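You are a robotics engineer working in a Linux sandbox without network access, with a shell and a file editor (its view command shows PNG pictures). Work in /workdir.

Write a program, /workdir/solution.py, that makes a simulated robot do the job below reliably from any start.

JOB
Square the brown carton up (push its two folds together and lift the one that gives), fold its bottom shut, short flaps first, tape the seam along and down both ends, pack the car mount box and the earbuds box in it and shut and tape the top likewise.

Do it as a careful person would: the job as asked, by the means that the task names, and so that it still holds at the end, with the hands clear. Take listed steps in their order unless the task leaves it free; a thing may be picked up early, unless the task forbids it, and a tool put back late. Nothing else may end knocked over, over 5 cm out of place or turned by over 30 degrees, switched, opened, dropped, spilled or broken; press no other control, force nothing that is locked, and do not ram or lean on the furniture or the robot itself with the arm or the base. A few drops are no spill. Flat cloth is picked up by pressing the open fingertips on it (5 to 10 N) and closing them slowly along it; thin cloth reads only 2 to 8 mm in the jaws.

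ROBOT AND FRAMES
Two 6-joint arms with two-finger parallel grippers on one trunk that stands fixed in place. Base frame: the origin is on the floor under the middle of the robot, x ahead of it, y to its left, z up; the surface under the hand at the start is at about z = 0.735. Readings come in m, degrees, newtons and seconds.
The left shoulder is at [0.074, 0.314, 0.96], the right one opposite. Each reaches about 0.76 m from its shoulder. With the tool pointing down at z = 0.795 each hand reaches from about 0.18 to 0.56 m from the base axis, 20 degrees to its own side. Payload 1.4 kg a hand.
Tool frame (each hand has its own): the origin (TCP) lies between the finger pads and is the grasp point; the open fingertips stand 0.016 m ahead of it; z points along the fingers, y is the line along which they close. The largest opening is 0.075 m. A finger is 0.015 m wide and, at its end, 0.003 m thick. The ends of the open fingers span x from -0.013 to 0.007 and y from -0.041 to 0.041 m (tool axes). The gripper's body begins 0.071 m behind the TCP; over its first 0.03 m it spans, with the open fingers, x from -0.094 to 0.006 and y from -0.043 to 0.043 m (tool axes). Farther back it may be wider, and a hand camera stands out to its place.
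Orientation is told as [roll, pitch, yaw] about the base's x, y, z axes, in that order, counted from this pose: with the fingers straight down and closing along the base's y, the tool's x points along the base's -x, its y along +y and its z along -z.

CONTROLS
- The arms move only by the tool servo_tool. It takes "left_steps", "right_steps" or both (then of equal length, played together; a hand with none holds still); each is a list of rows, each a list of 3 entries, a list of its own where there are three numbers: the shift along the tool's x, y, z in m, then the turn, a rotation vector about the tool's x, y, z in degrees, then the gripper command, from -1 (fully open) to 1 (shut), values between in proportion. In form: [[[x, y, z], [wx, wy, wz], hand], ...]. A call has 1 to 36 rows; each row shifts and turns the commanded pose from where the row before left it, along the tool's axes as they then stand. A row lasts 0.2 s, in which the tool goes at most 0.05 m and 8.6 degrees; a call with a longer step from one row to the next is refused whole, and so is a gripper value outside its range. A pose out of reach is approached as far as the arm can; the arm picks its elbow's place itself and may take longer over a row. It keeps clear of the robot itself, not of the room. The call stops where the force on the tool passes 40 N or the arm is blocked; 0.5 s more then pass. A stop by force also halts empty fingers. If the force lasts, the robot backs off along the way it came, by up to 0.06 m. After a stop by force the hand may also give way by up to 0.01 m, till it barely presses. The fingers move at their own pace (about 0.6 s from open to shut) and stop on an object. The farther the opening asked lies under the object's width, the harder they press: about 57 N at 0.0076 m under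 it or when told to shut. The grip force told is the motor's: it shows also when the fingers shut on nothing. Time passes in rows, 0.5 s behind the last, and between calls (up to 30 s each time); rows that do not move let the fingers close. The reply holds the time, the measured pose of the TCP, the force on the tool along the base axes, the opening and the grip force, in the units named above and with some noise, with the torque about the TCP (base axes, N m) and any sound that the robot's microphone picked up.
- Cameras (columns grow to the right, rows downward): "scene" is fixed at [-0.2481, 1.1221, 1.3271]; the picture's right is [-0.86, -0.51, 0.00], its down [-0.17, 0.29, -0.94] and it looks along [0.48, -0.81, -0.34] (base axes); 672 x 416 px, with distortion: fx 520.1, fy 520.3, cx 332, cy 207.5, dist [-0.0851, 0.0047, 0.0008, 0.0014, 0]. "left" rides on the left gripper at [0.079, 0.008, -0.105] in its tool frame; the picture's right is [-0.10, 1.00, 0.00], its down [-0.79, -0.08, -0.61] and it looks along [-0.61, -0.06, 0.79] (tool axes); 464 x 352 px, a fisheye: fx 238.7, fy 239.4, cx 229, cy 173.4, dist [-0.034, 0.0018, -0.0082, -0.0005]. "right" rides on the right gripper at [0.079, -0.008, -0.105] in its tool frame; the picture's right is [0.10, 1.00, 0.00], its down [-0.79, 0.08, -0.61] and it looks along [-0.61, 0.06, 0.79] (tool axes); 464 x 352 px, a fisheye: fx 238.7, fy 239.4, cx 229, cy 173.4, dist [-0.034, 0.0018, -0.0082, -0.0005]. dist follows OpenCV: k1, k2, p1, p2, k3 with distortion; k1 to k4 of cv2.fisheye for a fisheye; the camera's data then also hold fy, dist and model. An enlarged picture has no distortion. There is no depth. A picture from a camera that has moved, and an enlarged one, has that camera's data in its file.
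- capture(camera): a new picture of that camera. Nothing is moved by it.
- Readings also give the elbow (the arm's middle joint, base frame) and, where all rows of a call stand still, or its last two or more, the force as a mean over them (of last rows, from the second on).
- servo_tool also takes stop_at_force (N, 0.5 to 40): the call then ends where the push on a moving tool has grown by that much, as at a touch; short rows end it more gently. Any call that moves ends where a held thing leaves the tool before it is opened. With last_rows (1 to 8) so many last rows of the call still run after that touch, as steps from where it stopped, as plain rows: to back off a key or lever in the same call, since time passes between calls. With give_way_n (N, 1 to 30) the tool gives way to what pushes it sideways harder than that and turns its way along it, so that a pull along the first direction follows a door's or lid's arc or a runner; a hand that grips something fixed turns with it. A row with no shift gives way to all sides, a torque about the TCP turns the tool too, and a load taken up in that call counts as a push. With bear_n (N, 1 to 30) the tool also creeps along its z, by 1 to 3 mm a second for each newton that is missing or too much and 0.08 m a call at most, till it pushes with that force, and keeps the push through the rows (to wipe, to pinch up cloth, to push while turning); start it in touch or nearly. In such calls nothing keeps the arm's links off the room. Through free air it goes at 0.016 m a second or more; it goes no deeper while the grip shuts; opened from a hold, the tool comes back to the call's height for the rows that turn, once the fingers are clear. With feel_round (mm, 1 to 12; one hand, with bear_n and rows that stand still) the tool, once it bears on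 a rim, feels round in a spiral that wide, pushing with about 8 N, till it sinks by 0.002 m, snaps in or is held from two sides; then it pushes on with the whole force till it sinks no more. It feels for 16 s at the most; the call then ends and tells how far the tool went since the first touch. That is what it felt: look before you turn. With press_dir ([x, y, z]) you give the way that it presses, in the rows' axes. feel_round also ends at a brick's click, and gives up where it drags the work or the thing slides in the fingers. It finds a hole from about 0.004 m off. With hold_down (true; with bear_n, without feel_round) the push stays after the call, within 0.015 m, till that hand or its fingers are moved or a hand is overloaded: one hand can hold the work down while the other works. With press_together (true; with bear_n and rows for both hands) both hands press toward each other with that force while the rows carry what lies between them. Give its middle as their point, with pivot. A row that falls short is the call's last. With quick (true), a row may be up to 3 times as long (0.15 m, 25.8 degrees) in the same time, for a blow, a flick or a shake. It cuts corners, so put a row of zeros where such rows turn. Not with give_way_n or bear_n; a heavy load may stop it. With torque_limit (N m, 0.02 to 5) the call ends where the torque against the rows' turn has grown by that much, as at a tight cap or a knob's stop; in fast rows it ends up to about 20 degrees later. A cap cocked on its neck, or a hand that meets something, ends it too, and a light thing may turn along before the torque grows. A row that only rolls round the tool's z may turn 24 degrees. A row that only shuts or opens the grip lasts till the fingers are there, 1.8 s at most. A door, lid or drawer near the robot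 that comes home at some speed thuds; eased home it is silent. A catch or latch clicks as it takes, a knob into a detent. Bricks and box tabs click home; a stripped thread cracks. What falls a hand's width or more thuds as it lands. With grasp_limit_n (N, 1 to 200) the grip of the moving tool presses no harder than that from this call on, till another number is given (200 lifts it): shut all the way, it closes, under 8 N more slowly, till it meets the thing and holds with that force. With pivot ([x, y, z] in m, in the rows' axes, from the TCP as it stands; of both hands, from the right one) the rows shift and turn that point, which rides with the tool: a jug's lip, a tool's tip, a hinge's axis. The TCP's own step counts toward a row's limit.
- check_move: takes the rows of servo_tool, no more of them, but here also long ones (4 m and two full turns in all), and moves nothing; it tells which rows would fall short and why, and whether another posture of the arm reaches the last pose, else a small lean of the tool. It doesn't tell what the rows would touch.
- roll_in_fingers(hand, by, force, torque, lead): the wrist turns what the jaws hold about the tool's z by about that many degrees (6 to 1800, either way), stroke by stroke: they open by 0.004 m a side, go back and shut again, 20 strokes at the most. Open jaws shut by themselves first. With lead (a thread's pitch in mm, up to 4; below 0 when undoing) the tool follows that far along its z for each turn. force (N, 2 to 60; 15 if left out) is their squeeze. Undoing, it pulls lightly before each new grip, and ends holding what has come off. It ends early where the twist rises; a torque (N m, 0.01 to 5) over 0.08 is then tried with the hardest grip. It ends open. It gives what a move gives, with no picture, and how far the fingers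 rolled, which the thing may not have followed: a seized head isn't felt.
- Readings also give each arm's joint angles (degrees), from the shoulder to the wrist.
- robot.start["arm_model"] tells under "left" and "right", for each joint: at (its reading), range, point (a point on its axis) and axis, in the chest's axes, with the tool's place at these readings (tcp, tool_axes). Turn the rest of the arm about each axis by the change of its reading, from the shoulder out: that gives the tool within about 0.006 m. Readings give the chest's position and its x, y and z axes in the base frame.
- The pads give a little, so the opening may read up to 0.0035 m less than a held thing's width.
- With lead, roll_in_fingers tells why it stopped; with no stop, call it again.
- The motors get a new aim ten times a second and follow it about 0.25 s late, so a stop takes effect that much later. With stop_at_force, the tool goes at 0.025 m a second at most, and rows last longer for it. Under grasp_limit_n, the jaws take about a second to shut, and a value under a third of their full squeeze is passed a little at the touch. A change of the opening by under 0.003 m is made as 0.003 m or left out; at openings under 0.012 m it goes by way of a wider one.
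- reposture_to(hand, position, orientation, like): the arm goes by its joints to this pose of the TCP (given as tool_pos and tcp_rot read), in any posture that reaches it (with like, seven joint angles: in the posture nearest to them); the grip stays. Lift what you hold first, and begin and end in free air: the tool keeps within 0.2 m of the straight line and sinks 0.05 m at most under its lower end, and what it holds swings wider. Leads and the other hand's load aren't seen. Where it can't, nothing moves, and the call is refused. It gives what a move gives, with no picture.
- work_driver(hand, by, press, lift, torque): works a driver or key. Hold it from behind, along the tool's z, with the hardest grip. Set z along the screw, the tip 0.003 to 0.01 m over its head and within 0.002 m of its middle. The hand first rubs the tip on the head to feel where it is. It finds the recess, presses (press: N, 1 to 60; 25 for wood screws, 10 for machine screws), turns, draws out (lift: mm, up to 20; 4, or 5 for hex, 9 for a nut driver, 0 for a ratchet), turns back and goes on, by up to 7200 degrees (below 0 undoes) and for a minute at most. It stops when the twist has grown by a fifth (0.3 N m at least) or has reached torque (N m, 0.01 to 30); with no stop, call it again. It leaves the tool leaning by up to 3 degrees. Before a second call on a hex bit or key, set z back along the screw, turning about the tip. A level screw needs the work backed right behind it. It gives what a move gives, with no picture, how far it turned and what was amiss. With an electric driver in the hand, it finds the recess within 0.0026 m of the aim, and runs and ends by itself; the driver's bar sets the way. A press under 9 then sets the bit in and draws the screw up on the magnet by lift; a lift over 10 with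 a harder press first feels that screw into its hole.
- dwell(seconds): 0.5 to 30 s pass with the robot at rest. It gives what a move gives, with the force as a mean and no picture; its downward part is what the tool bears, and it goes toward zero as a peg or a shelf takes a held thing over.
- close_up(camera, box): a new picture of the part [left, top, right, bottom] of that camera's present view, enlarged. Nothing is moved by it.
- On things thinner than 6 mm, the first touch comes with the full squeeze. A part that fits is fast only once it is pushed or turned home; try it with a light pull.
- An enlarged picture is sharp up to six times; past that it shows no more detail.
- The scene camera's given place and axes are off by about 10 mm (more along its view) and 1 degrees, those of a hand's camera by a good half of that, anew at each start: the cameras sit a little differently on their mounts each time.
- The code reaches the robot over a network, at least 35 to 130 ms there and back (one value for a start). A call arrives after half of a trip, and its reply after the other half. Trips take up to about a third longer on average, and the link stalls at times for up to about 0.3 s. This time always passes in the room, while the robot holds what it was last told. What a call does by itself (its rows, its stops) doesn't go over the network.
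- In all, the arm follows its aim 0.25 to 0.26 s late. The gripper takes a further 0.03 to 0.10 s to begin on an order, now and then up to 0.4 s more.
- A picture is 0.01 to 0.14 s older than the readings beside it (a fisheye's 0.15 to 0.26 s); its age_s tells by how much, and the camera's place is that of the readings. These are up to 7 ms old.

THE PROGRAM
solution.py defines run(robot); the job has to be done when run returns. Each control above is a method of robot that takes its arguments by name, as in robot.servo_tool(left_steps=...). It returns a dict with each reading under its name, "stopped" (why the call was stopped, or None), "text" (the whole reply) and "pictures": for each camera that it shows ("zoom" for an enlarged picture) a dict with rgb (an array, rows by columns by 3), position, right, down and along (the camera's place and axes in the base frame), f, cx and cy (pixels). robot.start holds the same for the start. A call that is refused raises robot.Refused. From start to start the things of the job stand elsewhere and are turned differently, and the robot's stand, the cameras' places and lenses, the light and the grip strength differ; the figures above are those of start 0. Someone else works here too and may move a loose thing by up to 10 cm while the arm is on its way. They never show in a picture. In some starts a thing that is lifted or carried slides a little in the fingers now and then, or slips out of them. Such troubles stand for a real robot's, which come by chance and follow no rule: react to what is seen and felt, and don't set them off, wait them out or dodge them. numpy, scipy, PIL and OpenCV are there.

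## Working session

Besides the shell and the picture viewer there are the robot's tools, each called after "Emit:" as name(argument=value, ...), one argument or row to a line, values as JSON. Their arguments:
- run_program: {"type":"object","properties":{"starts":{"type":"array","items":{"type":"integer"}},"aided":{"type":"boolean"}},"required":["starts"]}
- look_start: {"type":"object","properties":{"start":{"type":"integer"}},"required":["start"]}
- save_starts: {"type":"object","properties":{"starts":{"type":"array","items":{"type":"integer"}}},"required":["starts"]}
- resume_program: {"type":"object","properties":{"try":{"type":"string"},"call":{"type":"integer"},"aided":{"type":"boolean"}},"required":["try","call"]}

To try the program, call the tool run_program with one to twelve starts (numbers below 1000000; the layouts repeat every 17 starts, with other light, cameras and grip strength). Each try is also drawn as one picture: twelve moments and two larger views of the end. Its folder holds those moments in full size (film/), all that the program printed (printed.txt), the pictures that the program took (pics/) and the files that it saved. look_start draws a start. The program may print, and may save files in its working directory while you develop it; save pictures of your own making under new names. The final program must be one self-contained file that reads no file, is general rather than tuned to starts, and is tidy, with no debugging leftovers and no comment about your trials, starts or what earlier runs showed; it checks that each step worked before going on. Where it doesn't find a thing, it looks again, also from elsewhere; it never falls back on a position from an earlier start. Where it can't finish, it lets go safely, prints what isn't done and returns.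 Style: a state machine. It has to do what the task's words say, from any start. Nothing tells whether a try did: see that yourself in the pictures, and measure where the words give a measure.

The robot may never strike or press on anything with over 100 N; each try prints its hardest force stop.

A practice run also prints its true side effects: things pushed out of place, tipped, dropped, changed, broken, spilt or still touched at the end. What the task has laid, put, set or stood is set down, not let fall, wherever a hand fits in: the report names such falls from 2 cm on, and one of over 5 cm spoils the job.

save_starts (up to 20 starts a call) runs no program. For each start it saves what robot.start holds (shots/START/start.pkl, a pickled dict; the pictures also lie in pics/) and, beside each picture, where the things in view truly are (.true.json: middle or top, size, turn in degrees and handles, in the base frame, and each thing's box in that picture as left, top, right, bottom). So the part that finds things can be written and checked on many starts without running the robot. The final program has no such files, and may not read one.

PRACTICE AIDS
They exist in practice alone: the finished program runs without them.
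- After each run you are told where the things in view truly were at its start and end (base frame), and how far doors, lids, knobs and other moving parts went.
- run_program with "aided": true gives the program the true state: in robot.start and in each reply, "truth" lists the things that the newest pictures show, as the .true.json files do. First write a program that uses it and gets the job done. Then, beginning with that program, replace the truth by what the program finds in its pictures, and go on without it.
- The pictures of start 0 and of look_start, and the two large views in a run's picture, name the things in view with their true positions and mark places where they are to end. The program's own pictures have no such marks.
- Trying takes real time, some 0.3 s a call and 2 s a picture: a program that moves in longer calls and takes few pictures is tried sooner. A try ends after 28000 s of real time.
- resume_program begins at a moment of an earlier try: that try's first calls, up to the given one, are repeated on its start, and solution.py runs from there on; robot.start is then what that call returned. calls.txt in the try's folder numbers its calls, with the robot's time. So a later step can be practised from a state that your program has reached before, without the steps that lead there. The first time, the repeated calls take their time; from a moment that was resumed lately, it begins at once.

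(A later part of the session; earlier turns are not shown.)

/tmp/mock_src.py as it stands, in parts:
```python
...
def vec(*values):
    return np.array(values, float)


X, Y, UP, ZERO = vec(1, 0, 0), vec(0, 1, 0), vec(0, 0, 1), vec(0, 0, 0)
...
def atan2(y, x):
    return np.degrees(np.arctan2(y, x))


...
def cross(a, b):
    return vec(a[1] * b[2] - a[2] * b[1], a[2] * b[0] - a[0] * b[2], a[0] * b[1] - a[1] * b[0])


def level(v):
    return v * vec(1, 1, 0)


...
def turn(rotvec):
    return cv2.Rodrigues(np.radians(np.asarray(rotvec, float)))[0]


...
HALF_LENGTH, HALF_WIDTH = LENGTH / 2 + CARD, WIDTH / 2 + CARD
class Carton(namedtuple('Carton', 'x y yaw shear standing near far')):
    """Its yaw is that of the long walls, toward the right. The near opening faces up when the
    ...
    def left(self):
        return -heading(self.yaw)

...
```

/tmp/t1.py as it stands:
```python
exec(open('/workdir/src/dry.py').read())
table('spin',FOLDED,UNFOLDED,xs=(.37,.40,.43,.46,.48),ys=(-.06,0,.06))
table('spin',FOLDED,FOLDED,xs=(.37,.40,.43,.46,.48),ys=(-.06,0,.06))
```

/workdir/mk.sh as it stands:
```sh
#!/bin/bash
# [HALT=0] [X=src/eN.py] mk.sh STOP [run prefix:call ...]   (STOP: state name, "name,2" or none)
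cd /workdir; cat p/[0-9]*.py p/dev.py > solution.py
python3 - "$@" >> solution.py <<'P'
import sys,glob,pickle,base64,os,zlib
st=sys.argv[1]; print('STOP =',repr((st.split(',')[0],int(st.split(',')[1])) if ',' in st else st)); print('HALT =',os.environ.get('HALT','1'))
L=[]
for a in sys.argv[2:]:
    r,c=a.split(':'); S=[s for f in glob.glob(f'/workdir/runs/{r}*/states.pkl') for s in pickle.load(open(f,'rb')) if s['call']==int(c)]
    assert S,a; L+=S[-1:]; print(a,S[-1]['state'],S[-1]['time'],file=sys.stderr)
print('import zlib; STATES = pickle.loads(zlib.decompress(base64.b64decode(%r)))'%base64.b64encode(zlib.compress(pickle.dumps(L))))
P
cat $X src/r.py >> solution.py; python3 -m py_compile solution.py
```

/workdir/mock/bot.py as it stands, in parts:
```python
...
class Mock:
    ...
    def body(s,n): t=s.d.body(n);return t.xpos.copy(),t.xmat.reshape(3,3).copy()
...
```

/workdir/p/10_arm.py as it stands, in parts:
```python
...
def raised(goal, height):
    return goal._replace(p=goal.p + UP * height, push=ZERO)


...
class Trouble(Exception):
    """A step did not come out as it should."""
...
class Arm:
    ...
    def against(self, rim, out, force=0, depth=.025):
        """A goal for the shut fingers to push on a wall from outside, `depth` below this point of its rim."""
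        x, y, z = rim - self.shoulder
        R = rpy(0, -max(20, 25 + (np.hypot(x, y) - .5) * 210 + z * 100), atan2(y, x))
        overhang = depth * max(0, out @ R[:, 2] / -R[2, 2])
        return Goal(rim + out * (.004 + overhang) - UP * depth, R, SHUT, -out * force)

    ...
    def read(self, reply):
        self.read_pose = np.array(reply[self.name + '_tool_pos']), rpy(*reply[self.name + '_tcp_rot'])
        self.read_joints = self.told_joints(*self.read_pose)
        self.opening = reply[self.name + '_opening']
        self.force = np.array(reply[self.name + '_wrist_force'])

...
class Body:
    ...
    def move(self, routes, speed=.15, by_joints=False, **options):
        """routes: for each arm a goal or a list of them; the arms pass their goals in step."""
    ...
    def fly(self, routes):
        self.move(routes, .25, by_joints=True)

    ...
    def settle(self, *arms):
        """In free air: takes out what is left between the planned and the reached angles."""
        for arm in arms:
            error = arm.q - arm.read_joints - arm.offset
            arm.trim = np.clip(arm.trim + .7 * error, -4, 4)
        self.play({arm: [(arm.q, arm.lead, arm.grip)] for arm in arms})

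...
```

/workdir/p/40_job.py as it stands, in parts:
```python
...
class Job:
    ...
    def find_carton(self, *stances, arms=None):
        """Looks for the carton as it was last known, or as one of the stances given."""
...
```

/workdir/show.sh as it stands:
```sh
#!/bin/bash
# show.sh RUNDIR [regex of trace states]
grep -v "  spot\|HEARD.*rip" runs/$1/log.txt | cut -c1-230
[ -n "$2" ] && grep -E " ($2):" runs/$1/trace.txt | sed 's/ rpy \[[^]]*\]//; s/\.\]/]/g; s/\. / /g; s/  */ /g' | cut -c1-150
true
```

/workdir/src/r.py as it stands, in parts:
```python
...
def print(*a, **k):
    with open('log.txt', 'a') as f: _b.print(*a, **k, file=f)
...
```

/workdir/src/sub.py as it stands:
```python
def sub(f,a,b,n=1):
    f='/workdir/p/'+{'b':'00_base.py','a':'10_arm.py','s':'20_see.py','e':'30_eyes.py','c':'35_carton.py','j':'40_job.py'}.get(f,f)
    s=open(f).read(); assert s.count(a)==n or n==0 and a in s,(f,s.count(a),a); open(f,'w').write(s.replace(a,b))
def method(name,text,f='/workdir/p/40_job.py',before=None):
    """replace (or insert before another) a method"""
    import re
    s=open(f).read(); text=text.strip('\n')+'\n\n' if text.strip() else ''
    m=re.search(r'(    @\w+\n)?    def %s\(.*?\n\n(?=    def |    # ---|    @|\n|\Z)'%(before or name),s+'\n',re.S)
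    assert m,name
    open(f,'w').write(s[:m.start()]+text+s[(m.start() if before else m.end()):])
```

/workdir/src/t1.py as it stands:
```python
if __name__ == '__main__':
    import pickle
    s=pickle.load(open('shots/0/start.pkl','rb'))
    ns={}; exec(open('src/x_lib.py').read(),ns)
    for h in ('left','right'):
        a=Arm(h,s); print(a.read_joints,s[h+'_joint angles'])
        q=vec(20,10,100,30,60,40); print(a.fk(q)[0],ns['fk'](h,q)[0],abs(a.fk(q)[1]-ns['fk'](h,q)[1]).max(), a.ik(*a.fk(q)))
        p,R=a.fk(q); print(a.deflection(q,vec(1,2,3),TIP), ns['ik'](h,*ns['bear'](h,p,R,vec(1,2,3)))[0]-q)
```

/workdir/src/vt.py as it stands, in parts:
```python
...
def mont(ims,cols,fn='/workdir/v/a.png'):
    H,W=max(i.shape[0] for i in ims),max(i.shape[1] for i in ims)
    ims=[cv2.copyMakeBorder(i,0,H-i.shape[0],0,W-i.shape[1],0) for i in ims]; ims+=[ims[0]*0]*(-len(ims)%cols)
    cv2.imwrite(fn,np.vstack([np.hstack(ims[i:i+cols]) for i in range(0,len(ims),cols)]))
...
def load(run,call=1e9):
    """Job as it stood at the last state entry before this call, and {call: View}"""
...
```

```bash
cd /workdir; ./show.sh 079_start3 "spin" | grep -v "n=1 \|n=3 \|n=4 "; ./mk.sh none 066_start3:203 074_start3:459
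```

```text
== spin t=362 call 203
  see #211 q=0.87 (0.474 -0.041 yaw -14 sh 92 UP (90, 97, 90, 97)) 0.8s TRUE [ 0.473 -0.04   0.867] yaw -14 top [-0.  0. -1.] wall 88 {'kb': 90, 'fb': 90, 'lb': 91, 'rb': 91}
  see #219 q=0.81 (0.461 -0.009 yaw 52 sh 93 UP (90, 97, 90, 97)) 0.8s TRUE [ 0.462 -0.008  0.867] yaw 52 top [ 0.  0. -1.] wall 88 {'kb': 90, 'fb': 90, 'lb': 91, 'rb': 91}
  see #227 q=0.72 (0.441 0.004 yaw 95 sh 91 UP (90, 97, 90, 97)) 0.8s TRUE [0.442 0.006 0.867] yaw 95 top [ 0.  0. -1.] wall 88 {'kb': 90, 'fb': 90, 'lb': 91, 'rb': 91}
== tape t=398 call 227
#204 t=363 spin:1419 l n=6 p [0.548 0.014 0.943] err [ 1 1 -5] rot [ 0 -0 0] F [-10 6 -4] o 0.000 L5/1
#204 t=363 spin:1419 r n=6 p [ 0.34 -0.142 0.946] err [-0 -3 -2] rot [ 0 -0 -0] F [4 1 1] o 0.000 L3/0
#205 t=365 spin:1420 l n=2 p [0.548 0.013 0.891] err [ 1 1 -2] rot [ 0 -0 0] F [ 5 -3 -0] o 0.000 L13/1
#205 t=365 spin:1420 r n=2 p [ 0.339 -0.141 0.89 ] err [-1 -3 -3] rot [ 0 -0 -0] F [-3 -3 0] o 0.000 L2/0
#207 t=370 spin:1422 l n=18 p [0.434 0.056 0.896] err [ -2 -10 3] rot [-2 0 -1] F [ 5 -2 0] o 0.000 L6/1
#207 t=370 spin:1422 r n=18 p [ 0.498 -0.136 0.897] err [4 7 4] rot [ 2 -1 0] F [-5 -2 0] o 0.000 L5/0
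#212 t=376 spin:1419 l n=6 p [0.427 0.073 0.945] err [-3 -0 -3] rot [ 0 0 -0] F [-3 2 -0] o 0.000 L4/0
#212 t=376 spin:1419 r n=6 p [ 0.518 -0.157 0.946] err [ 1 -1 -2] rot [0 0 0] F [-9 -3 -2] o 0.000 L5/0
#213 t=377 spin:1420 l n=2 p [0.43 0.071 0.89 ] err [-1 -3 -3] rot [ 0 0 -0] F [ 3 -1 2] o 0.000 L4/0
#213 t=377 spin:1420 r n=2 p [ 0.521 -0.155 0.897] err [4 1 4] rot [ 0 -1 -0] F [3 1 1] o 0.000 L3/0
#215 t=382 spin:1422 l n=18 p [0.357 0 0.899] err [ 6 -2 6] rot [-1 -1 1] F [-6 6 -1] o 0.000 L7/1
#215 t=382 spin:1422 r n=18 p [ 0.576 -0.006 0.902] err [5 2 9] rot [ 1 -1 0] F [-2 -3 2] o 0.000 L25/3
#220 t=389 spin:1419 l n=7 p [ 0.6 -0.029 0.949] err [-1 0 1] rot [-0 -0 -0] F [-8 5 -2] o 0.000 L4/0
#220 t=389 spin:1419 r n=7 p [ 0.337 -0.004 0.944] err [-1 -2 -4] rot [-0 1 0] F [-0 -1 1] o 0.000 L6/0
#221 t=390 spin:1420 l n=2 p [ 0.598 -0.028 0.891] err [-3 1 -2] rot [ 0 1 -0] F [ 1 -0 -0] o 0.000 L19/2
#221 t=390 spin:1420 r n=2 p [ 0.336 -0.004 0.888] err [-2 -2 -5] rot [-0 1 0] F [1 0 2] o 0.000 L4/0
#223 t=395 spin:1422 l n=18 p [0.53 0.068 0.9 ] err [ 3 -1 7] rot [-1 -1 -0] F [ 8 -4 1] o 0.000 L14/2
#223 t=395 spin:1422 r n=18 p [ 0.357 -0.068 0.897] err [4 3 4] rot [ 1 -1 0] F [-1 1 2] o 0.000 L6/1066_start3:203 spin 361.3
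074_start3:459 spin 737.7
```

Emit:
resume_program(
  try="074_start3",
  call=459,
  aided=true,
)

```text
start 3: the program ran to its end; ended at 765 s after 17 calls; force stops 0; side effects: none; picture: runs/080_start3/film.png
truly, at the start (base frame, m): brown carton middle [0.328, -0.148, 0.743], turned -90.0 degrees; car mount box middle [0.257, 0.044, 0.765], turned -131.0 degrees; brown carton inside top [0.284, -0.148, 0.819], turned -90.0 degrees; earbuds box middle [0.46, 0.151, 0.757], turned 121.0 degrees; brown carton back wall middle [0.329, -0.298, 0.752], turned to 178.0 degrees (shut 90.0, open 0.0); packing board middle [0.378, -0.223, 0.738], turned -90.0 degrees; brown carton back bottom flap middle [0.24, -0.298, 0.752], turned to 0.0 degrees (shut 90.0, open 0.0); brown carton back top flap middle [0.417, -0.297, 0.752], turned to 0.0 degrees (shut 90.0, open 0.0); brown carton left wall middle [0.328, -0.113, 0.749], turned to 2.0 degrees (shut 90.0, open 0.0); brown carton front bottom flap middle [0.24, -0.148, 0.743], turned to 0.0 degrees (shut 90.0, open 0.0); brown carton front top flap middle [0.417, -0.148, 0.743], turned to 0.0 degrees (shut 90.0, open 0.0); brown carton left bottom flap middle [0.243, -0.113, 0.749], turned to 0.0 degrees (shut 90.0, open 0.0); brown carton left top flap middle [0.413, -0.112, 0.749], turned to 0.0 degrees (shut 90.0, open 0.0); short pink lead middle [0.419, 0.588, 0.737]; narrow pink plug middle [0.502, 0.569, 0.739], turned -90.0 degrees; short blue lead middle [0.419, 0.673, 0.737]
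truly, at the end (base frame, m): brown carton middle [0.504, -0.045, 0.793], turned -140.0 degrees; brown carton back top flap middle [0.425, 0.039, 0.844], turned to 90.4 degrees (shut 90.0, open 0.0); brown carton right top flap middle [0.394, -0.035, 0.833], turned to 100.5 degrees (shut 90.0, open 0.0); brown carton front top flap middle [0.479, -0.016, 0.844], turned to 90.6 degrees (shut 90.0, open 0.0); brown carton left top flap middle [0.51, 0.058, 0.833], turned to 101.1 degrees (shut 90.0, open 0.0); brown carton back wall middle [0.401, 0.069, 0.793], turned to 92.4 degrees (shut 90.0, open 0.0); brown carton right wall middle [0.366, -0.06, 0.793], turned to 87.6 degrees (shut 90.0, open 0.0); brown carton left wall middle [0.538, 0.083, 0.793], turned to 87.6 degrees (shut 90.0, open 0.0); carton leaflet middle [0.786, -0.094, 0.868], turned -85.0 degrees; packing board middle [0.379, -0.223, 0.738], turned -90.0 degrees; red tape gun middle [0.425, -0.358, 0.77], turned 55.0 degrees
truly, parts that move: brown carton back wall turns from 90 (shut) to 0 (open) degrees: 178 at the start, 92.4 to 178 on the way, 92.4 at the end; brown carton back bottom flap turns from 90 (shut) to 0 (open) degrees: 0 at the start, 0 to 0 on the way, 0 at the end; brown carton back top flap turns from 90 (shut) to 0 (open) degrees: 0 at the start, 0 to 90.5 on the way, 90.4 at the end; brown carton left wall turns from 90 (shut) to 0 (open) degrees: 2 at the start, 2 to 87.6 on the way, 87.6 at the end; brown carton front bottom flap turns from 90 (shut) to 0 (open) degrees: 0 at the start, 0 to 0 on the way, 0 at the end; brown carton front top flap turns from 90 (shut) to 0 (open) degrees: 0 at the start, 0 to 90.6 on the way, 90.6 at the end; brown carton left bottom flap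 turns from 90 (shut) to 0 (open) degrees: 0 at the start, 0 to 0 on the way, 0 at the end; brown carton left top flap turns from 90 (shut) to 0 (open) degrees: 0 at the start, 0 to 101.2 on the way, 101.1 at the end
```

```bash
cd /workdir; ./show.sh 080_start3 "spin" | grep -v "n=1 \|n=3 \|n=4 "; tail -5 runs/080_start3/printed.txt; tail -3 runs/080_start3/calls.txt
```

```text
== spin t=738 call 459
  see #467 q=0.76 (0.456 -0.024 yaw -27 sh 89 UP (90, 97, 90, 97)) 0.6s TRUE [ 0.457 -0.022  0.793] yaw 153 top [ 0. -0.  1.] wall 88 {'kt': 90, 'ft': 91, 'lt': 101, 'rt': 101}
  see #475 q=0.83 (0.451 0.011 yaw 40 sh 88 UP (90, 97, 90, 97)) 0.5s TRUE [0.452 0.012 0.793] yaw -140 top [ 0. -0.  1.] wall 88 {'kt': 90, 'ft': 91, 'lt': 101, 'rt': 100}
TEXT 765.1 ['left hand out of reach, approached as far as the arm can: row 7 (row 7: the arm would meet the other arm; short by 0.031 m and 3.0 degrees)']
TROUBLE t=765 call 476 a pose was out of reach
#460 t=740 spin:1419 l n=7 p [0.526 0.01 0.88 ] err [-1 -0 4] rot [ 0 -0 0] F [-8 5 -2] o 0.000 L6/0
#460 t=740 spin:1419 r n=7 p [ 0.305 -0.106 0.879] err [ 3 -1 4] rot [ 0 0 -0] F [ 0 -0 1] o 0.000 L9/0
#461 t=741 spin:1420 l n=2 p [0.525 0.011 0.823] err [-2 1 3] rot [0 0 0] F [ 1 -0 -0] o 0.000 L5/0
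#461 t=741 spin:1420 r n=2 p [ 0.305 -0.103 0.823] err [3 1 3] rot [ 0 0 -0] F [ 2 -1 2] o 0.000 L8/0
#463 t=746 spin:1422 l n=18 p [0.442 0.075 0.829] err [ 4 -7 8] rot [-1 -1 -0] F [ 5 -2 1] o 0.000 L8/1
#463 t=746 spin:1422 r n=18 p [ 0.46 -0.128 0.822] err [1 7 1] rot [ 1 -0 1] F [-7 -1 1] o 0.000 L5/1
#468 t=752 spin:1419 l n=6 p [0.441 0.097 0.877] err [ 2 -1 2] rot [-0 -0 0] F [1 0 2] o 0.000 L5/1
#468 t=752 spin:1419 r n=6 p [ 0.473 -0.143 0.872] err [-1 2 -4] rot [-0 0 0] F [-3 -1 1] o 0.000 L6/0
#469 t=753 spin:1420 l n=2 p [0.44 0.097 0.822] err [ 1 -0 1] rot [-0 -0 0] F [ 0 -1 2] o 0.000 L5/1
#469 t=753 spin:1420 r n=2 p [ 0.473 -0.145 0.817] err [-0 1 -3] rot [-0 -0 0] F [2 1 1] o 0.000 L6/0
#471 t=759 spin:1422 l n=18 p [0.351 0.041 0.826] err [ 6 -4 5] rot [-1 -1 0] F [0 2 2] o 0.000 L13/2
#471 t=759 spin:1422 r n=18 p [ 0.559 -0.007 0.827] err [3 3 6] rot [ 1 -1 -0] F [-2 -3 -0] o 0.000 L21/2
#476 t=765 spin:1419 l n=8 p [0.546 0.001 0.924] err [-33 34 48] rot [ 3 2 -7] F [-6 3 -1] o 0.000 L0/0
#476 t=765 spin:1419 r n=8 p [0.343 0.03 0.895] err [ 12 -15 19] rot [-0 0 1] F [1 2 3] o 0.000 L34/1
474 762.3 s capture
475 762.5 s capture
476 765.1 s servo_tool
```

```bash
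cd /workdir && cat > /tmp/e.py <<'E'
exec(open('/workdir/src/sub.py').read())
method('spin','''
    def spin(self):
        """Turns the carton end for end, bit by bit, and keeps it in the middle."""
        for _ in range(9):
            carton = self.carton
            to_go, astray = 90 - carton.yaw, vec(self.bench[0] - .01, 0, 0) - level(carton.top)
            if abs(to_go) < 7 and (abs(astray) < (.028, .05, 1)).all():
                self.carton = carton._replace(yaw=carton.yaw - 180)
                return 'tape'
            self.twist(np.clip(to_go, -62, 62) if abs(to_go) >= 7 else -40, astray)
        raise Trouble('the carton does not turn round')

    def twist(self, angle, shift):
        """Two fingertips on opposite walls turn the standing carton, and shift it as far as that allows."""
        carton, sense = self.carton, np.sign(angle)
        pegs = []
        for k in range(4):
            out = turn(UP * 90 * k) @ carton.away
            depth, lever = (HALF_LENGTH, .04) if k % 2 else (HALF_WIDTH, .07)
            spot = out * depth + cross(UP, out) * sense * lever
            pegs.append(((atan2(spot[1], spot[0] * sense) - 25) % 360, lever, out, spot))
        ahead, lever, out, spot = min(pegs, key=lambda peg: peg[0])     # so that the arms stay side by side
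        angle = sense * min(abs(angle), 137 - ahead)
        middles, most = [carton.top], abs(angle) * lever * .0012
        for share in np.linspace(0, 1, 9)[1:]:
            way = turn(UP * angle * share) @ out
            middles.append(middles[-1] + way * np.clip(way @ (carton.top + shift - middles[-1]), -most, most))

        def peg(arm, k, off=0):
            turned = turn(UP * angle * k / 8) * arm.side
            return arm.against(middles[k] + turned @ (spot + out * off), turned @ out, 0 if off else 1)

        self.body.fly({arm: raised(peg(arm, 0, .018), .055) for arm in self.arms})
        self.body.move({arm: peg(arm, 0, .018) for arm in self.arms})
        self.body.settle(*self.arms)
        self.body.move({arm: [peg(arm, k) for k in range(9)] for arm in self.arms}, .06)
        self.body.move({arm: [peg(arm, 8, .018), raised(peg(arm, 8, .018), .055)] for arm in self.arms})
        self.find_carton(Carton(*middles[-1][:2], carton.yaw + angle, *carton[3:]))
''')
E
python3 /tmp/e.py; python3 /tmp/t1.py;  ./mk.sh none 066_start3:203 074_start3:459
```

```text
spin ys (-0.06, 0, 0.06)
 x 0.370   15 l twist:586                21 l twist:585                20 r twist:589             
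 x 0.400   14 l twist:585                16 l twist:585                18 r twist:585             
 x 0.430   13 l twist:585                12 l twist:586                12 l twist:585             
 x 0.460   11 r twist:586                11 l twist:585                11 l twist:585             
 x 0.480   10 l twist:585                10 l twist:585                10 l twist:585             
spin ys (-0.06, 0, 0.06)
 x 0.370    5 r twist:586                 6 r twist:586                 6 l twist:589             
 x 0.400   11 r twist:586                16 r twist:586                 9 l twist:589             
 x 0.430   11 l twist:585                21 l twist:585                14 l twist:589             
 x 0.460    9 l twist:585                10 l twist:585                16 l twist:585             
 x 0.480    6 l twist:585                 8 l twist:585                 9 l twist:585             066_start3:203 spin 361.3
074_start3:459 spin 737.7
```

Emit:
resume_program(
  try="074_start3",
  call=459,
  aided=true,
)

```text
start 3: the program ran to its end; ended at 878 s after 90 calls; force stops 0; side effects: none; picture: runs/081_start3/film.png
truly, at the start (base frame, m): brown carton middle [0.328, -0.148, 0.743], turned -90.0 degrees; car mount box middle [0.257, 0.044, 0.765], turned -131.0 degrees; brown carton inside top [0.284, -0.148, 0.819], turned -90.0 degrees; earbuds box middle [0.46, 0.151, 0.757], turned 121.0 degrees; brown carton back wall middle [0.329, -0.298, 0.752], turned to 178.0 degrees (shut 90.0, open 0.0); packing board middle [0.378, -0.223, 0.738], turned -90.0 degrees; brown carton back bottom flap middle [0.24, -0.298, 0.752], turned to 0.0 degrees (shut 90.0, open 0.0); brown carton back top flap middle [0.417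, -0.297, 0.752], turned to 0.0 degrees (shut 90.0, open 0.0); brown carton left wall middle [0.328, -0.113, 0.749], turned to 2.0 degrees (shut 90.0, open 0.0); brown carton front bottom flap middle [0.24, -0.148, 0.743], turned to 0.0 degrees (shut 90.0, open 0.0); brown carton front top flap middle [0.417, -0.148, 0.743], turned to 0.0 degrees (shut 90.0, open 0.0); brown carton left bottom flap middle [0.243, -0.113, 0.749], turned to 0.0 degrees (shut 90.0, open 0.0); brown carton left top flap middle [0.413, -0.112, 0.749], turned to 0.0 degrees (shut 90.0, open 0.0); short pink lead middle [0.419, 0.588, 0.737]; narrow pink plug middle [0.502, 0.569, 0.739], turned -90.0 degrees; short blue lead middle [0.419, 0.673, 0.737]
truly, at the end (base frame, m): brown carton middle [0.531, 0.005, 0.793], turned -88.0 degrees; packing board middle [0.379, -0.223, 0.738], turned -90.0 degrees; brown carton right wall middle [0.458, -0.112, 0.793], turned to 87.7 degrees (shut 90.0, open 0.0); brown carton right top flap middle [0.456, -0.075, 0.833], turned to 100.3 degrees (shut 90.0, open 0.0); brown carton left wall middle [0.45, 0.111, 0.793], turned to 87.7 degrees (shut 90.0, open 0.0); brown carton left top flap middle [0.453, 0.074, 0.833], turned to 101.0 degrees (shut 90.0, open 0.0); brown carton back top flap middle [0.416, -0.005, 0.844], turned to 90.2 degrees (shut 90.0, open 0.0); red tape gun middle [0.379, -0.572, 0.77], turned 10.0 degrees; brown carton back wall middle [0.378, -0.006, 0.793], turned to 92.3 degrees (shut 90.0, open 0.0); brown carton front top flap middle [0.493, 0.004, 0.844], turned to 90.6 degrees (shut 90.0, open 0.0); short pink lead middle [0.419, 0.588, 0.737]; narrow pink plug middle [0.502, 0.569, 0.739], turned -90.0 degrees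; wide pink plug middle [0.501, 0.609, 0.739], turned -90.0 degrees
truly, parts that move: brown carton back wall turns from 90 (shut) to 0 (open) degrees: 178 at the start, 92.3 to 178 on the way, 92.3 at the end; brown carton back bottom flap turns from 90 (shut) to 0 (open) degrees: 0 at the start, 0 to 90 on the way, 90 at the end; brown carton back top flap turns from 90 (shut) to 0 (open) degrees: 0 at the start, 0 to 90.5 on the way, 90.2 at the end; brown carton left wall turns from 90 (shut) to 0 (open) degrees: 2 at the start, 2 to 87.7 on the way, 87.7 at the end; brown carton front bottom flap turns from 90 (shut) to 0 (open) degrees: 0 at the start, 0 to 0 on the way, 0 at the end; brown carton front top flap turns from 90 (shut) to 0 (open) degrees: 0 at the start, 0 to 90.6 on the way, 90.6 at the end; brown carton left bottom flap turns from 90 (shut) to 0 (open) degrees: 0 at the start, 0 to 0 on the way, 0 at the end; brown carton left top flap turns from 90 (shut) to 0 (open) degrees: 0 at the start, 0 to 101.2 on the way, 101 at the end
```

```bash
cd /workdir; ./show.sh 081_start3 "tape|roll"; ls runs/081_start3 runs/081_start3/film
```

```text
== spin t=738 call 459
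  see #467 q=0.79 (0.454 -0.024 yaw -29 sh 89 UP (90, 97, 90, 97)) 0.6s TRUE [ 0.455 -0.024  0.793] yaw 150 top [0. 0. 1.] wall 88 {'kt': 90, 'ft': 91, 'lt': 101, 'rt': 100}
  see #475 q=0.81 (0.453 0.009 yaw 29 sh 89 UP (90, 97, 90, 97)) 0.6s TRUE [0.457 0.008 0.793] yaw -151 top [ 0. -0.  1.] wall 88 {'kt': 90, 'ft': 91, 'lt': 101, 'rt': 100}
  see #483 q=0.74 (0.450 -0.001 yaw 93 sh 88 UP (90, 97, 90, 97)) 0.6s TRUE [0.452 0.001 0.793] yaw -87 top [ 0. -0.  1.] wall 88 {'kt': 90, 'ft': 91, 'lt': 101, 'rt': 100}
== tape t=774 call 483
  see #487 q=0.72 (0.450 0.002 yaw -87 sh 87 UP (90, 97, 90, 97)) 0.3s TRUE [0.452 0.    0.793] yaw -87 top [0. 0. 1.] wall 88 {'kt': 90, 'ft': 91, 'lt': 101, 'rt': 100}
HEARD 826.9 snap
  see #531 q=0.76 (0.452 -0.002 yaw -88 sh 88 UP (90, 97, 90, 97)) 0.6s TRUE [ 0.454 -0.001  0.793] yaw -88 top [0. 0. 1.] wall 88 {'kt': 90, 'ft': 91, 'lt': 101, 'rt': 100}
== return_gun t=850 call 531
== end t=878 call 549
#484 t=777 tape:1328 l n=5 p [0.449 0.072 0.95 ] err [ 3 -1 9] rot [-1 -1 -0] F [-1 -0 1] o 0.070 L6/0
#485 t=779 tape:1329 l n=10 p [0.436 0.059 0.843] err [-12 11 -6] rot [4 3 1] F [-2 4 21] o 0.045 L66/10
#497 t=797 tape:1334 r n=4 p [ 0.395 -0.44 0.874] err [ 6 -2 4] rot [ 0 -0 0] F [-0 0 -6] o 0.022 L27/5
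#499 t=802 roll:1362 r n=6 p [ 0.458 -0.162 0.803] err [ 0 -1 0] rot [0 1 0] F [ 0 -0 -2] o 0.022 L21/4
#500 t=804 roll:1362 r n=3 p [ 0.457 -0.138 0.798] err [ 0 -3 -1] rot [ 0 0 -0] F [ 3 -1 -3] o 0.022 L32/6
#501 t=805 roll:1362 r n=2 p [ 0.454 -0.124 0.803] err [-2 -0 3] rot [1 0 1] F [ 3 -6 -8] o 0.022 L43/8
#502 t=806 roll:1362 r n=2 p [ 0.458 -0.123 0.815] err [ 1 0 -1] rot [ 0 -0 0] F [ 1 -5 -9] o 0.022 L47/9
#503 t=807 roll:1362 r n=2 p [ 0.457 -0.123 0.834] err [ 2 0 -2] rot [ 0 -0 1] F [-0 -5 -8] o 0.022 L47/9
#504 t=808 roll:1362 r n=2 p [ 0.456 -0.115 0.859] err [1 8 9] rot [ 2 -1 1] F [-0 -2 -6] o 0.022 L40/8
#505 t=809 roll:1362 r n=2 p [ 0.455 -0.113 0.862] err [-0 6 3] rot [1 0 1] F [ 1 -1 -6] o 0.022 L37/6
#506 t=810 roll:1362 r n=3 p [ 0.46 -0.102 0.862] err [5 1 5] rot [ 1 -1 0] F [-0 -0 -7] o 0.022 L40/7
#507 t=811 roll:1362 r n=2 p [ 0.458 -0.099 0.861] err [ 7 -3 1] rot [-0 -0 -0] F [ 2 -0 -2] o 0.022 L11/2
#508 t=813 roll:1362 r n=3 p [ 0.454 -0.08 0.859] err [ 5 -10 -0] rot [-1 -0 -1] F [-3 -2 1] o 0.022 L25/5
#509 t=814 roll:1362 r n=3 p [ 0.453 -0.045 0.859] err [ 6 -9 -0] rot [-1 -0 -1] F [-2 -3 1] o 0.022 L25/5
#510 t=815 roll:1362 r n=3 p [ 0.452 -0.018 0.859] err [ 6 -9 0] rot [-1 -0 -0] F [-2 -2 1] o 0.022 L27/6
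#513 t=822 roll:1362 r n=3 p [0.449 0.021 0.86 ] err [ 6 -6 1] rot [-1 -1 -0] F [-1 -2 2] o 0.022 L32/8
#514 t=823 roll:1362 r n=4 p [0.448 0.058 0.86 ] err [ 6 -7 1] rot [-0 -1 -1] F [-0 -4 2] o 0.022 L33/8
#515 t=825 roll:1362 r n=3 p [0.448 0.09 0.861] err [ 7 -6 1] rot [-0 -1 -1] F [-1 -4 1] o 0.022 L36/8
#516 t=826 roll:1362 r n=2 p [0.445 0.111 0.86 ] err [ 6 -4 0] rot [-0 -0 -0] F [-3 -4 2] o 0.022 L36/8
#517 t=827 roll:1362 r n=3 p [0.439 0.121 0.857] err [-0 5 -3] rot [1 1 1] F [ 3 4 -3] o 0.022 L37/6
runs/081_start3:
calls.txt
film
film.png
log.txt
pics
printed.txt
shots.pkl
solution.py
states.pkl
trace.txt

runs/081_start3/film:
00_738s.png
01_738s.png
02_777s.png
03_777s.png
04_777s.png
05_821s.png
06_821s.png
07_865s.png
08_865s.png
09_865s.png
10_878s.png
11_878s.png
```

View /workdir/runs/081_start3/film.png

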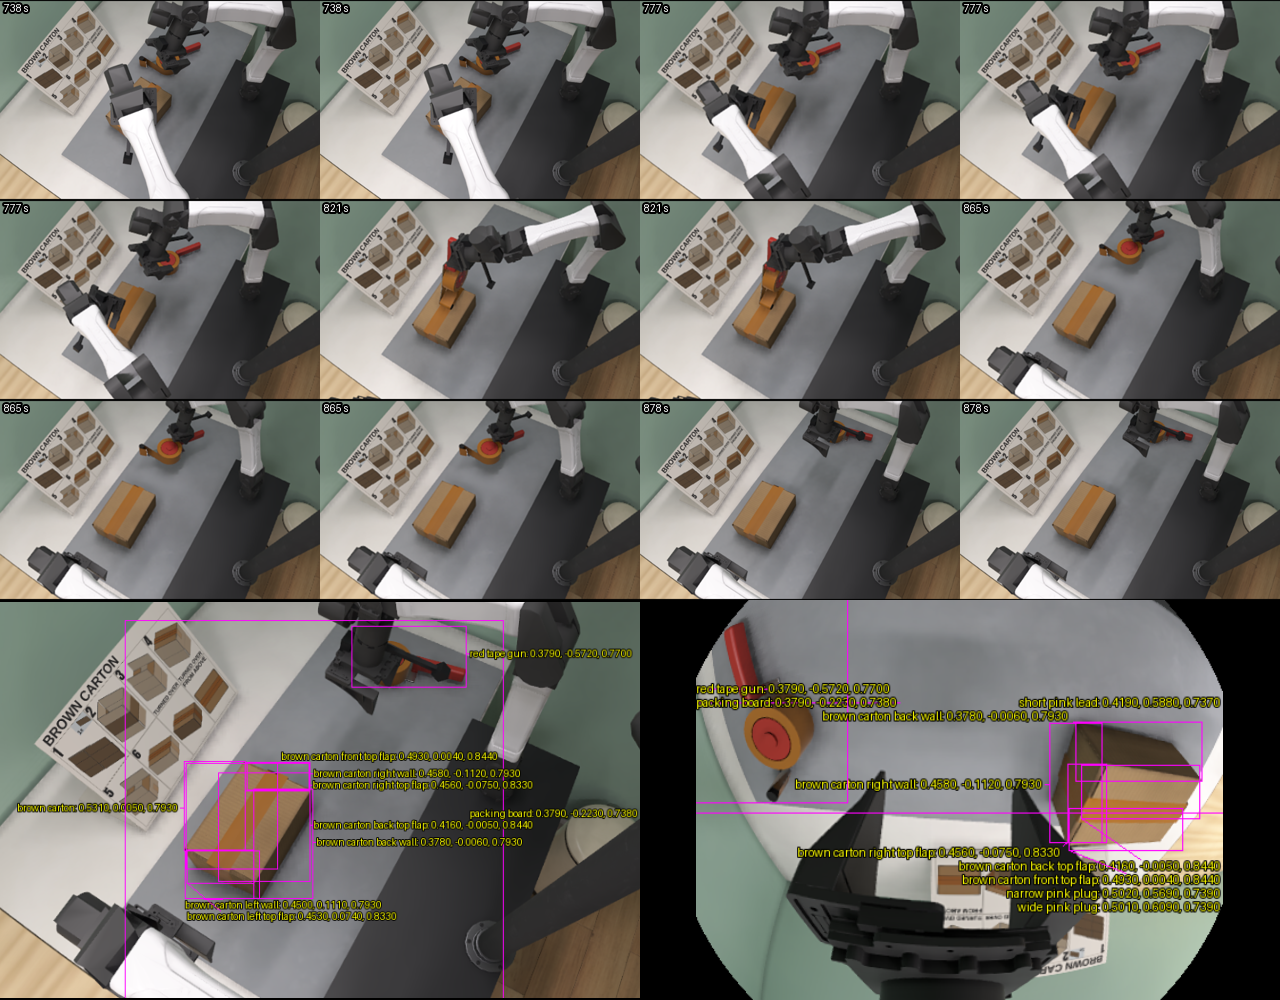

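```bash
cd /workdir && ls runs/081_start3/pics | tail -12; python3 - <<'E'
import cv2,glob,numpy as np
a=cv2.imread('runs/081_start3/film/11_878s.png');print(a.shape)
h,w=a.shape[:2]
c=a[int(h*.35):int(h*.8),int(w*.25):int(w*.55)]
F=sorted(glob.glob('runs/081_start3/pics/*left.png')+glob.glob('runs/081_start3/pics/*right.png'))
print(F[-8:])
import pickle
S=pickle.load(open('runs/081_start3/shots.pkl','rb'))
print([(s['call'],s['arm']) for s in S])
I=[cv2.imdecode(s['png'],1)[...,::-1] for s in S if s['call'] in(530,531)]
I=[cv2.resize(i[40:280,80:400],None,fx=2,fy=2,interpolation=cv2.INTER_CUBIC) for i in I]
c=cv2.resize(c,(640,480),interpolation=cv2.INTER_CUBIC)
cv2.imwrite('v/a.png',np.vstack([np.hstack(I),np.hstack([c,c*0])]))
E
```

```text
546_right.json
546_right.png
548_right.json
548_right.png
587_left.json
587_left.png
588_right.json
588_right.png
591_right.json
591_right.png
593_right.json
593_right.png
(400, 640, 3)
['runs/081_start3/pics/538_right.png', 'runs/081_start3/pics/543_right.png', 'runs/081_start3/pics/546_right.png', 'runs/081_start3/pics/548_right.png', 'runs/081_start3/pics/587_left.png', 'runs/081_start3/pics/588_right.png', 'runs/081_start3/pics/591_right.png', 'runs/081_start3/pics/593_right.png']
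[(466, 'left'), (467, 'right'), (474, 'left'), (475, 'right'), (482, 'left'), (483, 'right'), (487, 'right'), (490, 'right'), (492, 'right'), (530, 'left'), (531, 'right'), (534, 'right'), (536, 'right')]
```

View /workdir/v/a.png

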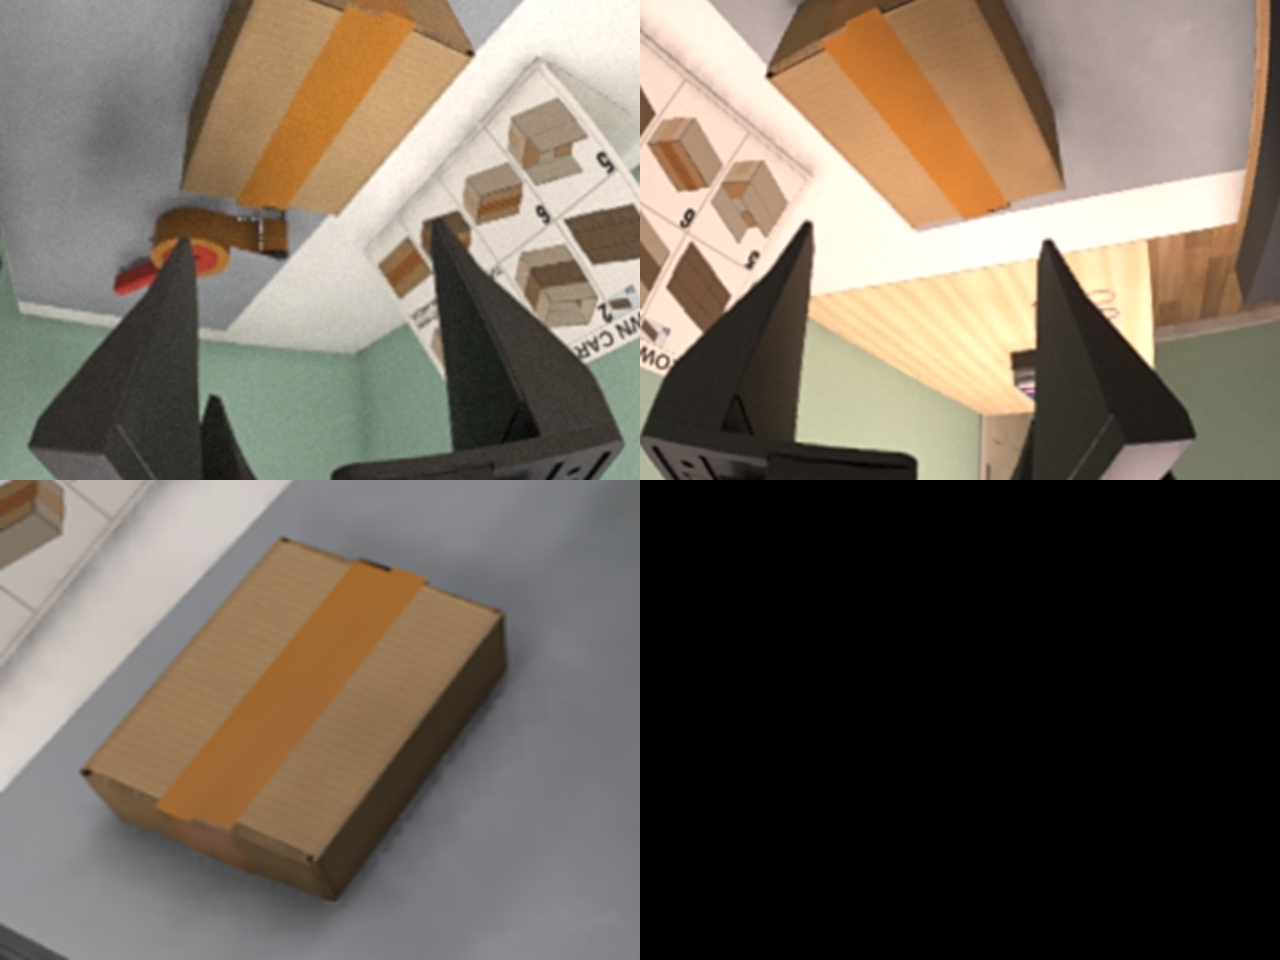

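```bash
cd /workdir && cat src/vt.py; grep -n "see\|==" runs/073_start3/log.txt | cut -c1-120; python3 - <<'E'
import cv2,pickle,numpy as np
S=pickle.load(open('runs/073_start3/shots.pkl','rb'))
print([(s['call'],s['arm']) for s in S])
E
```

```text
import glob,json,pickle,base64,sys,time
for f in sorted(glob.glob('/workdir/p/[0-9]*.py')): exec(open(f).read())
np.set_printoptions(precision=3,suppress=True,linewidth=220)
def draw(v,blocks,sc=2,reach=3,rows=None):
    im=cv2.resize(np.ascontiguousarray(v.lens['rgb'][...,::-1]),None,fx=sc,fy=sc,interpolation=cv2.INTER_CUBIC)
    h=cv2.resize(v.hidden,None,fx=sc,fy=sc,interpolation=0)>0; im[h]=im[h]//2+np.uint8([60,0,0])
    e=v.edges(blocks,reach)
    if e:
        P=v.project(placed(blocks,e.owners,e.places))
        for p,s,d in zip(P,e.strength,e.shift): cv2.circle(im,tuple(np.int32(((p+.5)*sc-.5)*4)),3 if sc<2 else 5,(0,255,0) if s>.3 and abs(d)<1 else (0,255,255) if s>.3 else (0,0,255),-1,shift=2)
    return im[:int(rows*sc)] if rows else im
def mont(ims,cols,fn='/workdir/v/a.png'):
    H,W=max(i.shape[0] for i in ims),max(i.shape[1] for i in ims)
    ims=[cv2.copyMakeBorder(i,0,H-i.shape[0],0,W-i.shape[1],0) for i in ims]; ims+=[ims[0]*0]*(-len(ims)%cols)
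    cv2.imwrite(fn,np.vstack([np.hstack(ims[i:i+cols]) for i in range(0,len(ims),cols)]))
def things(L): return {t['name'].replace('brown carton ',''):t for t in L}
import types,os
exec(open('/workdir/p/dev.py').read())
def load(run,call=1e9):
    """Job as it stood at the last state entry before this call, and {call: View}"""
    d=glob.glob(f'/workdir/runs/{run}*')[0]; L=pickle.load(open(d+'/states.pkl','rb')); S=[s for s in L if s['call']<=call and s['call']>0]; S=S[-1] if S else L[0]
    st=pickle.load(open('/workdir/shots/0/start.pkl','rb')); job=Job(types.SimpleNamespace(start=st)); load_job(job,S['job']); V={}
    for s in pickle.load(open(d+'/shots.pkl','rb')):
        v=View({**s['lens'],'rgb':cv2.imdecode(s['png'],1)}); v.arm=getattr(job,s['arm']); v.joints={getattr(job,k):q for k,q in s['joints'].items()}; v.openings={getattr(job,k):q for k,q in s['openings'].items()}
        v.truth=things(s['truth'] or []); v.call=s['call']; V[s['call']]=job.eyes.place(v)
    return job,V
1:== turn_over t=480 call 277
14:  see #306 q=0.79 (0.450 -0.035 yaw -89 sh 92 ly (90, 97, 90, 97)) 1.5s TRUE [ 0.452 -0.036  0.82 ] yaw 91 top [-1.  
15:== tip_up t=506 call 306
27:  see #334 q=0.87 (0.408 -0.044 yaw -95 sh 89 UP (0, 0, 0, 0)) 0.8s TRUE [ 0.411 -0.044  0.793] yaw 84 top [-0.  0.  
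28:== pack t=535 call 334
31:  see #357 q=0.85 (0.410 -0.043 yaw -96 sh 89 UP (0, 0, 0, 0)) 0.7s TRUE [ 0.411 -0.044  0.793] yaw 84 top [ 0. -0.  
32:== pack t=569 call 357
35:  see #380 q=0.84 (0.410 -0.043 yaw -96 sh 89 UP (0, 0, 0, 0)) 0.7s TRUE [ 0.411 -0.044  0.793] yaw 84 top [ 0. -0.  
36:== fold_short_flaps t=600 call 380
[(305, 'left'), (306, 'right'), (333, 'left'), (334, 'right'), (337, 'left'), (339, 'left'), (356, 'left'), (357, 'right'), (360, 'left'), (362, 'left'), (379, 'left'), (380, 'right')]
```

```bash
cd /workdir && cat > /tmp/t2.py <<'E'
exec(open('src/vt.py').read())
job,V=load('073_start3')
mont([cv2.resize(V[c].lens['rgb'][:230,60:400,::-1],None,fx=1.5,fy=1.5) for c in (356,357,379,380)],2)
E
python3 /tmp/t2.py
```

```text
(no output)
```

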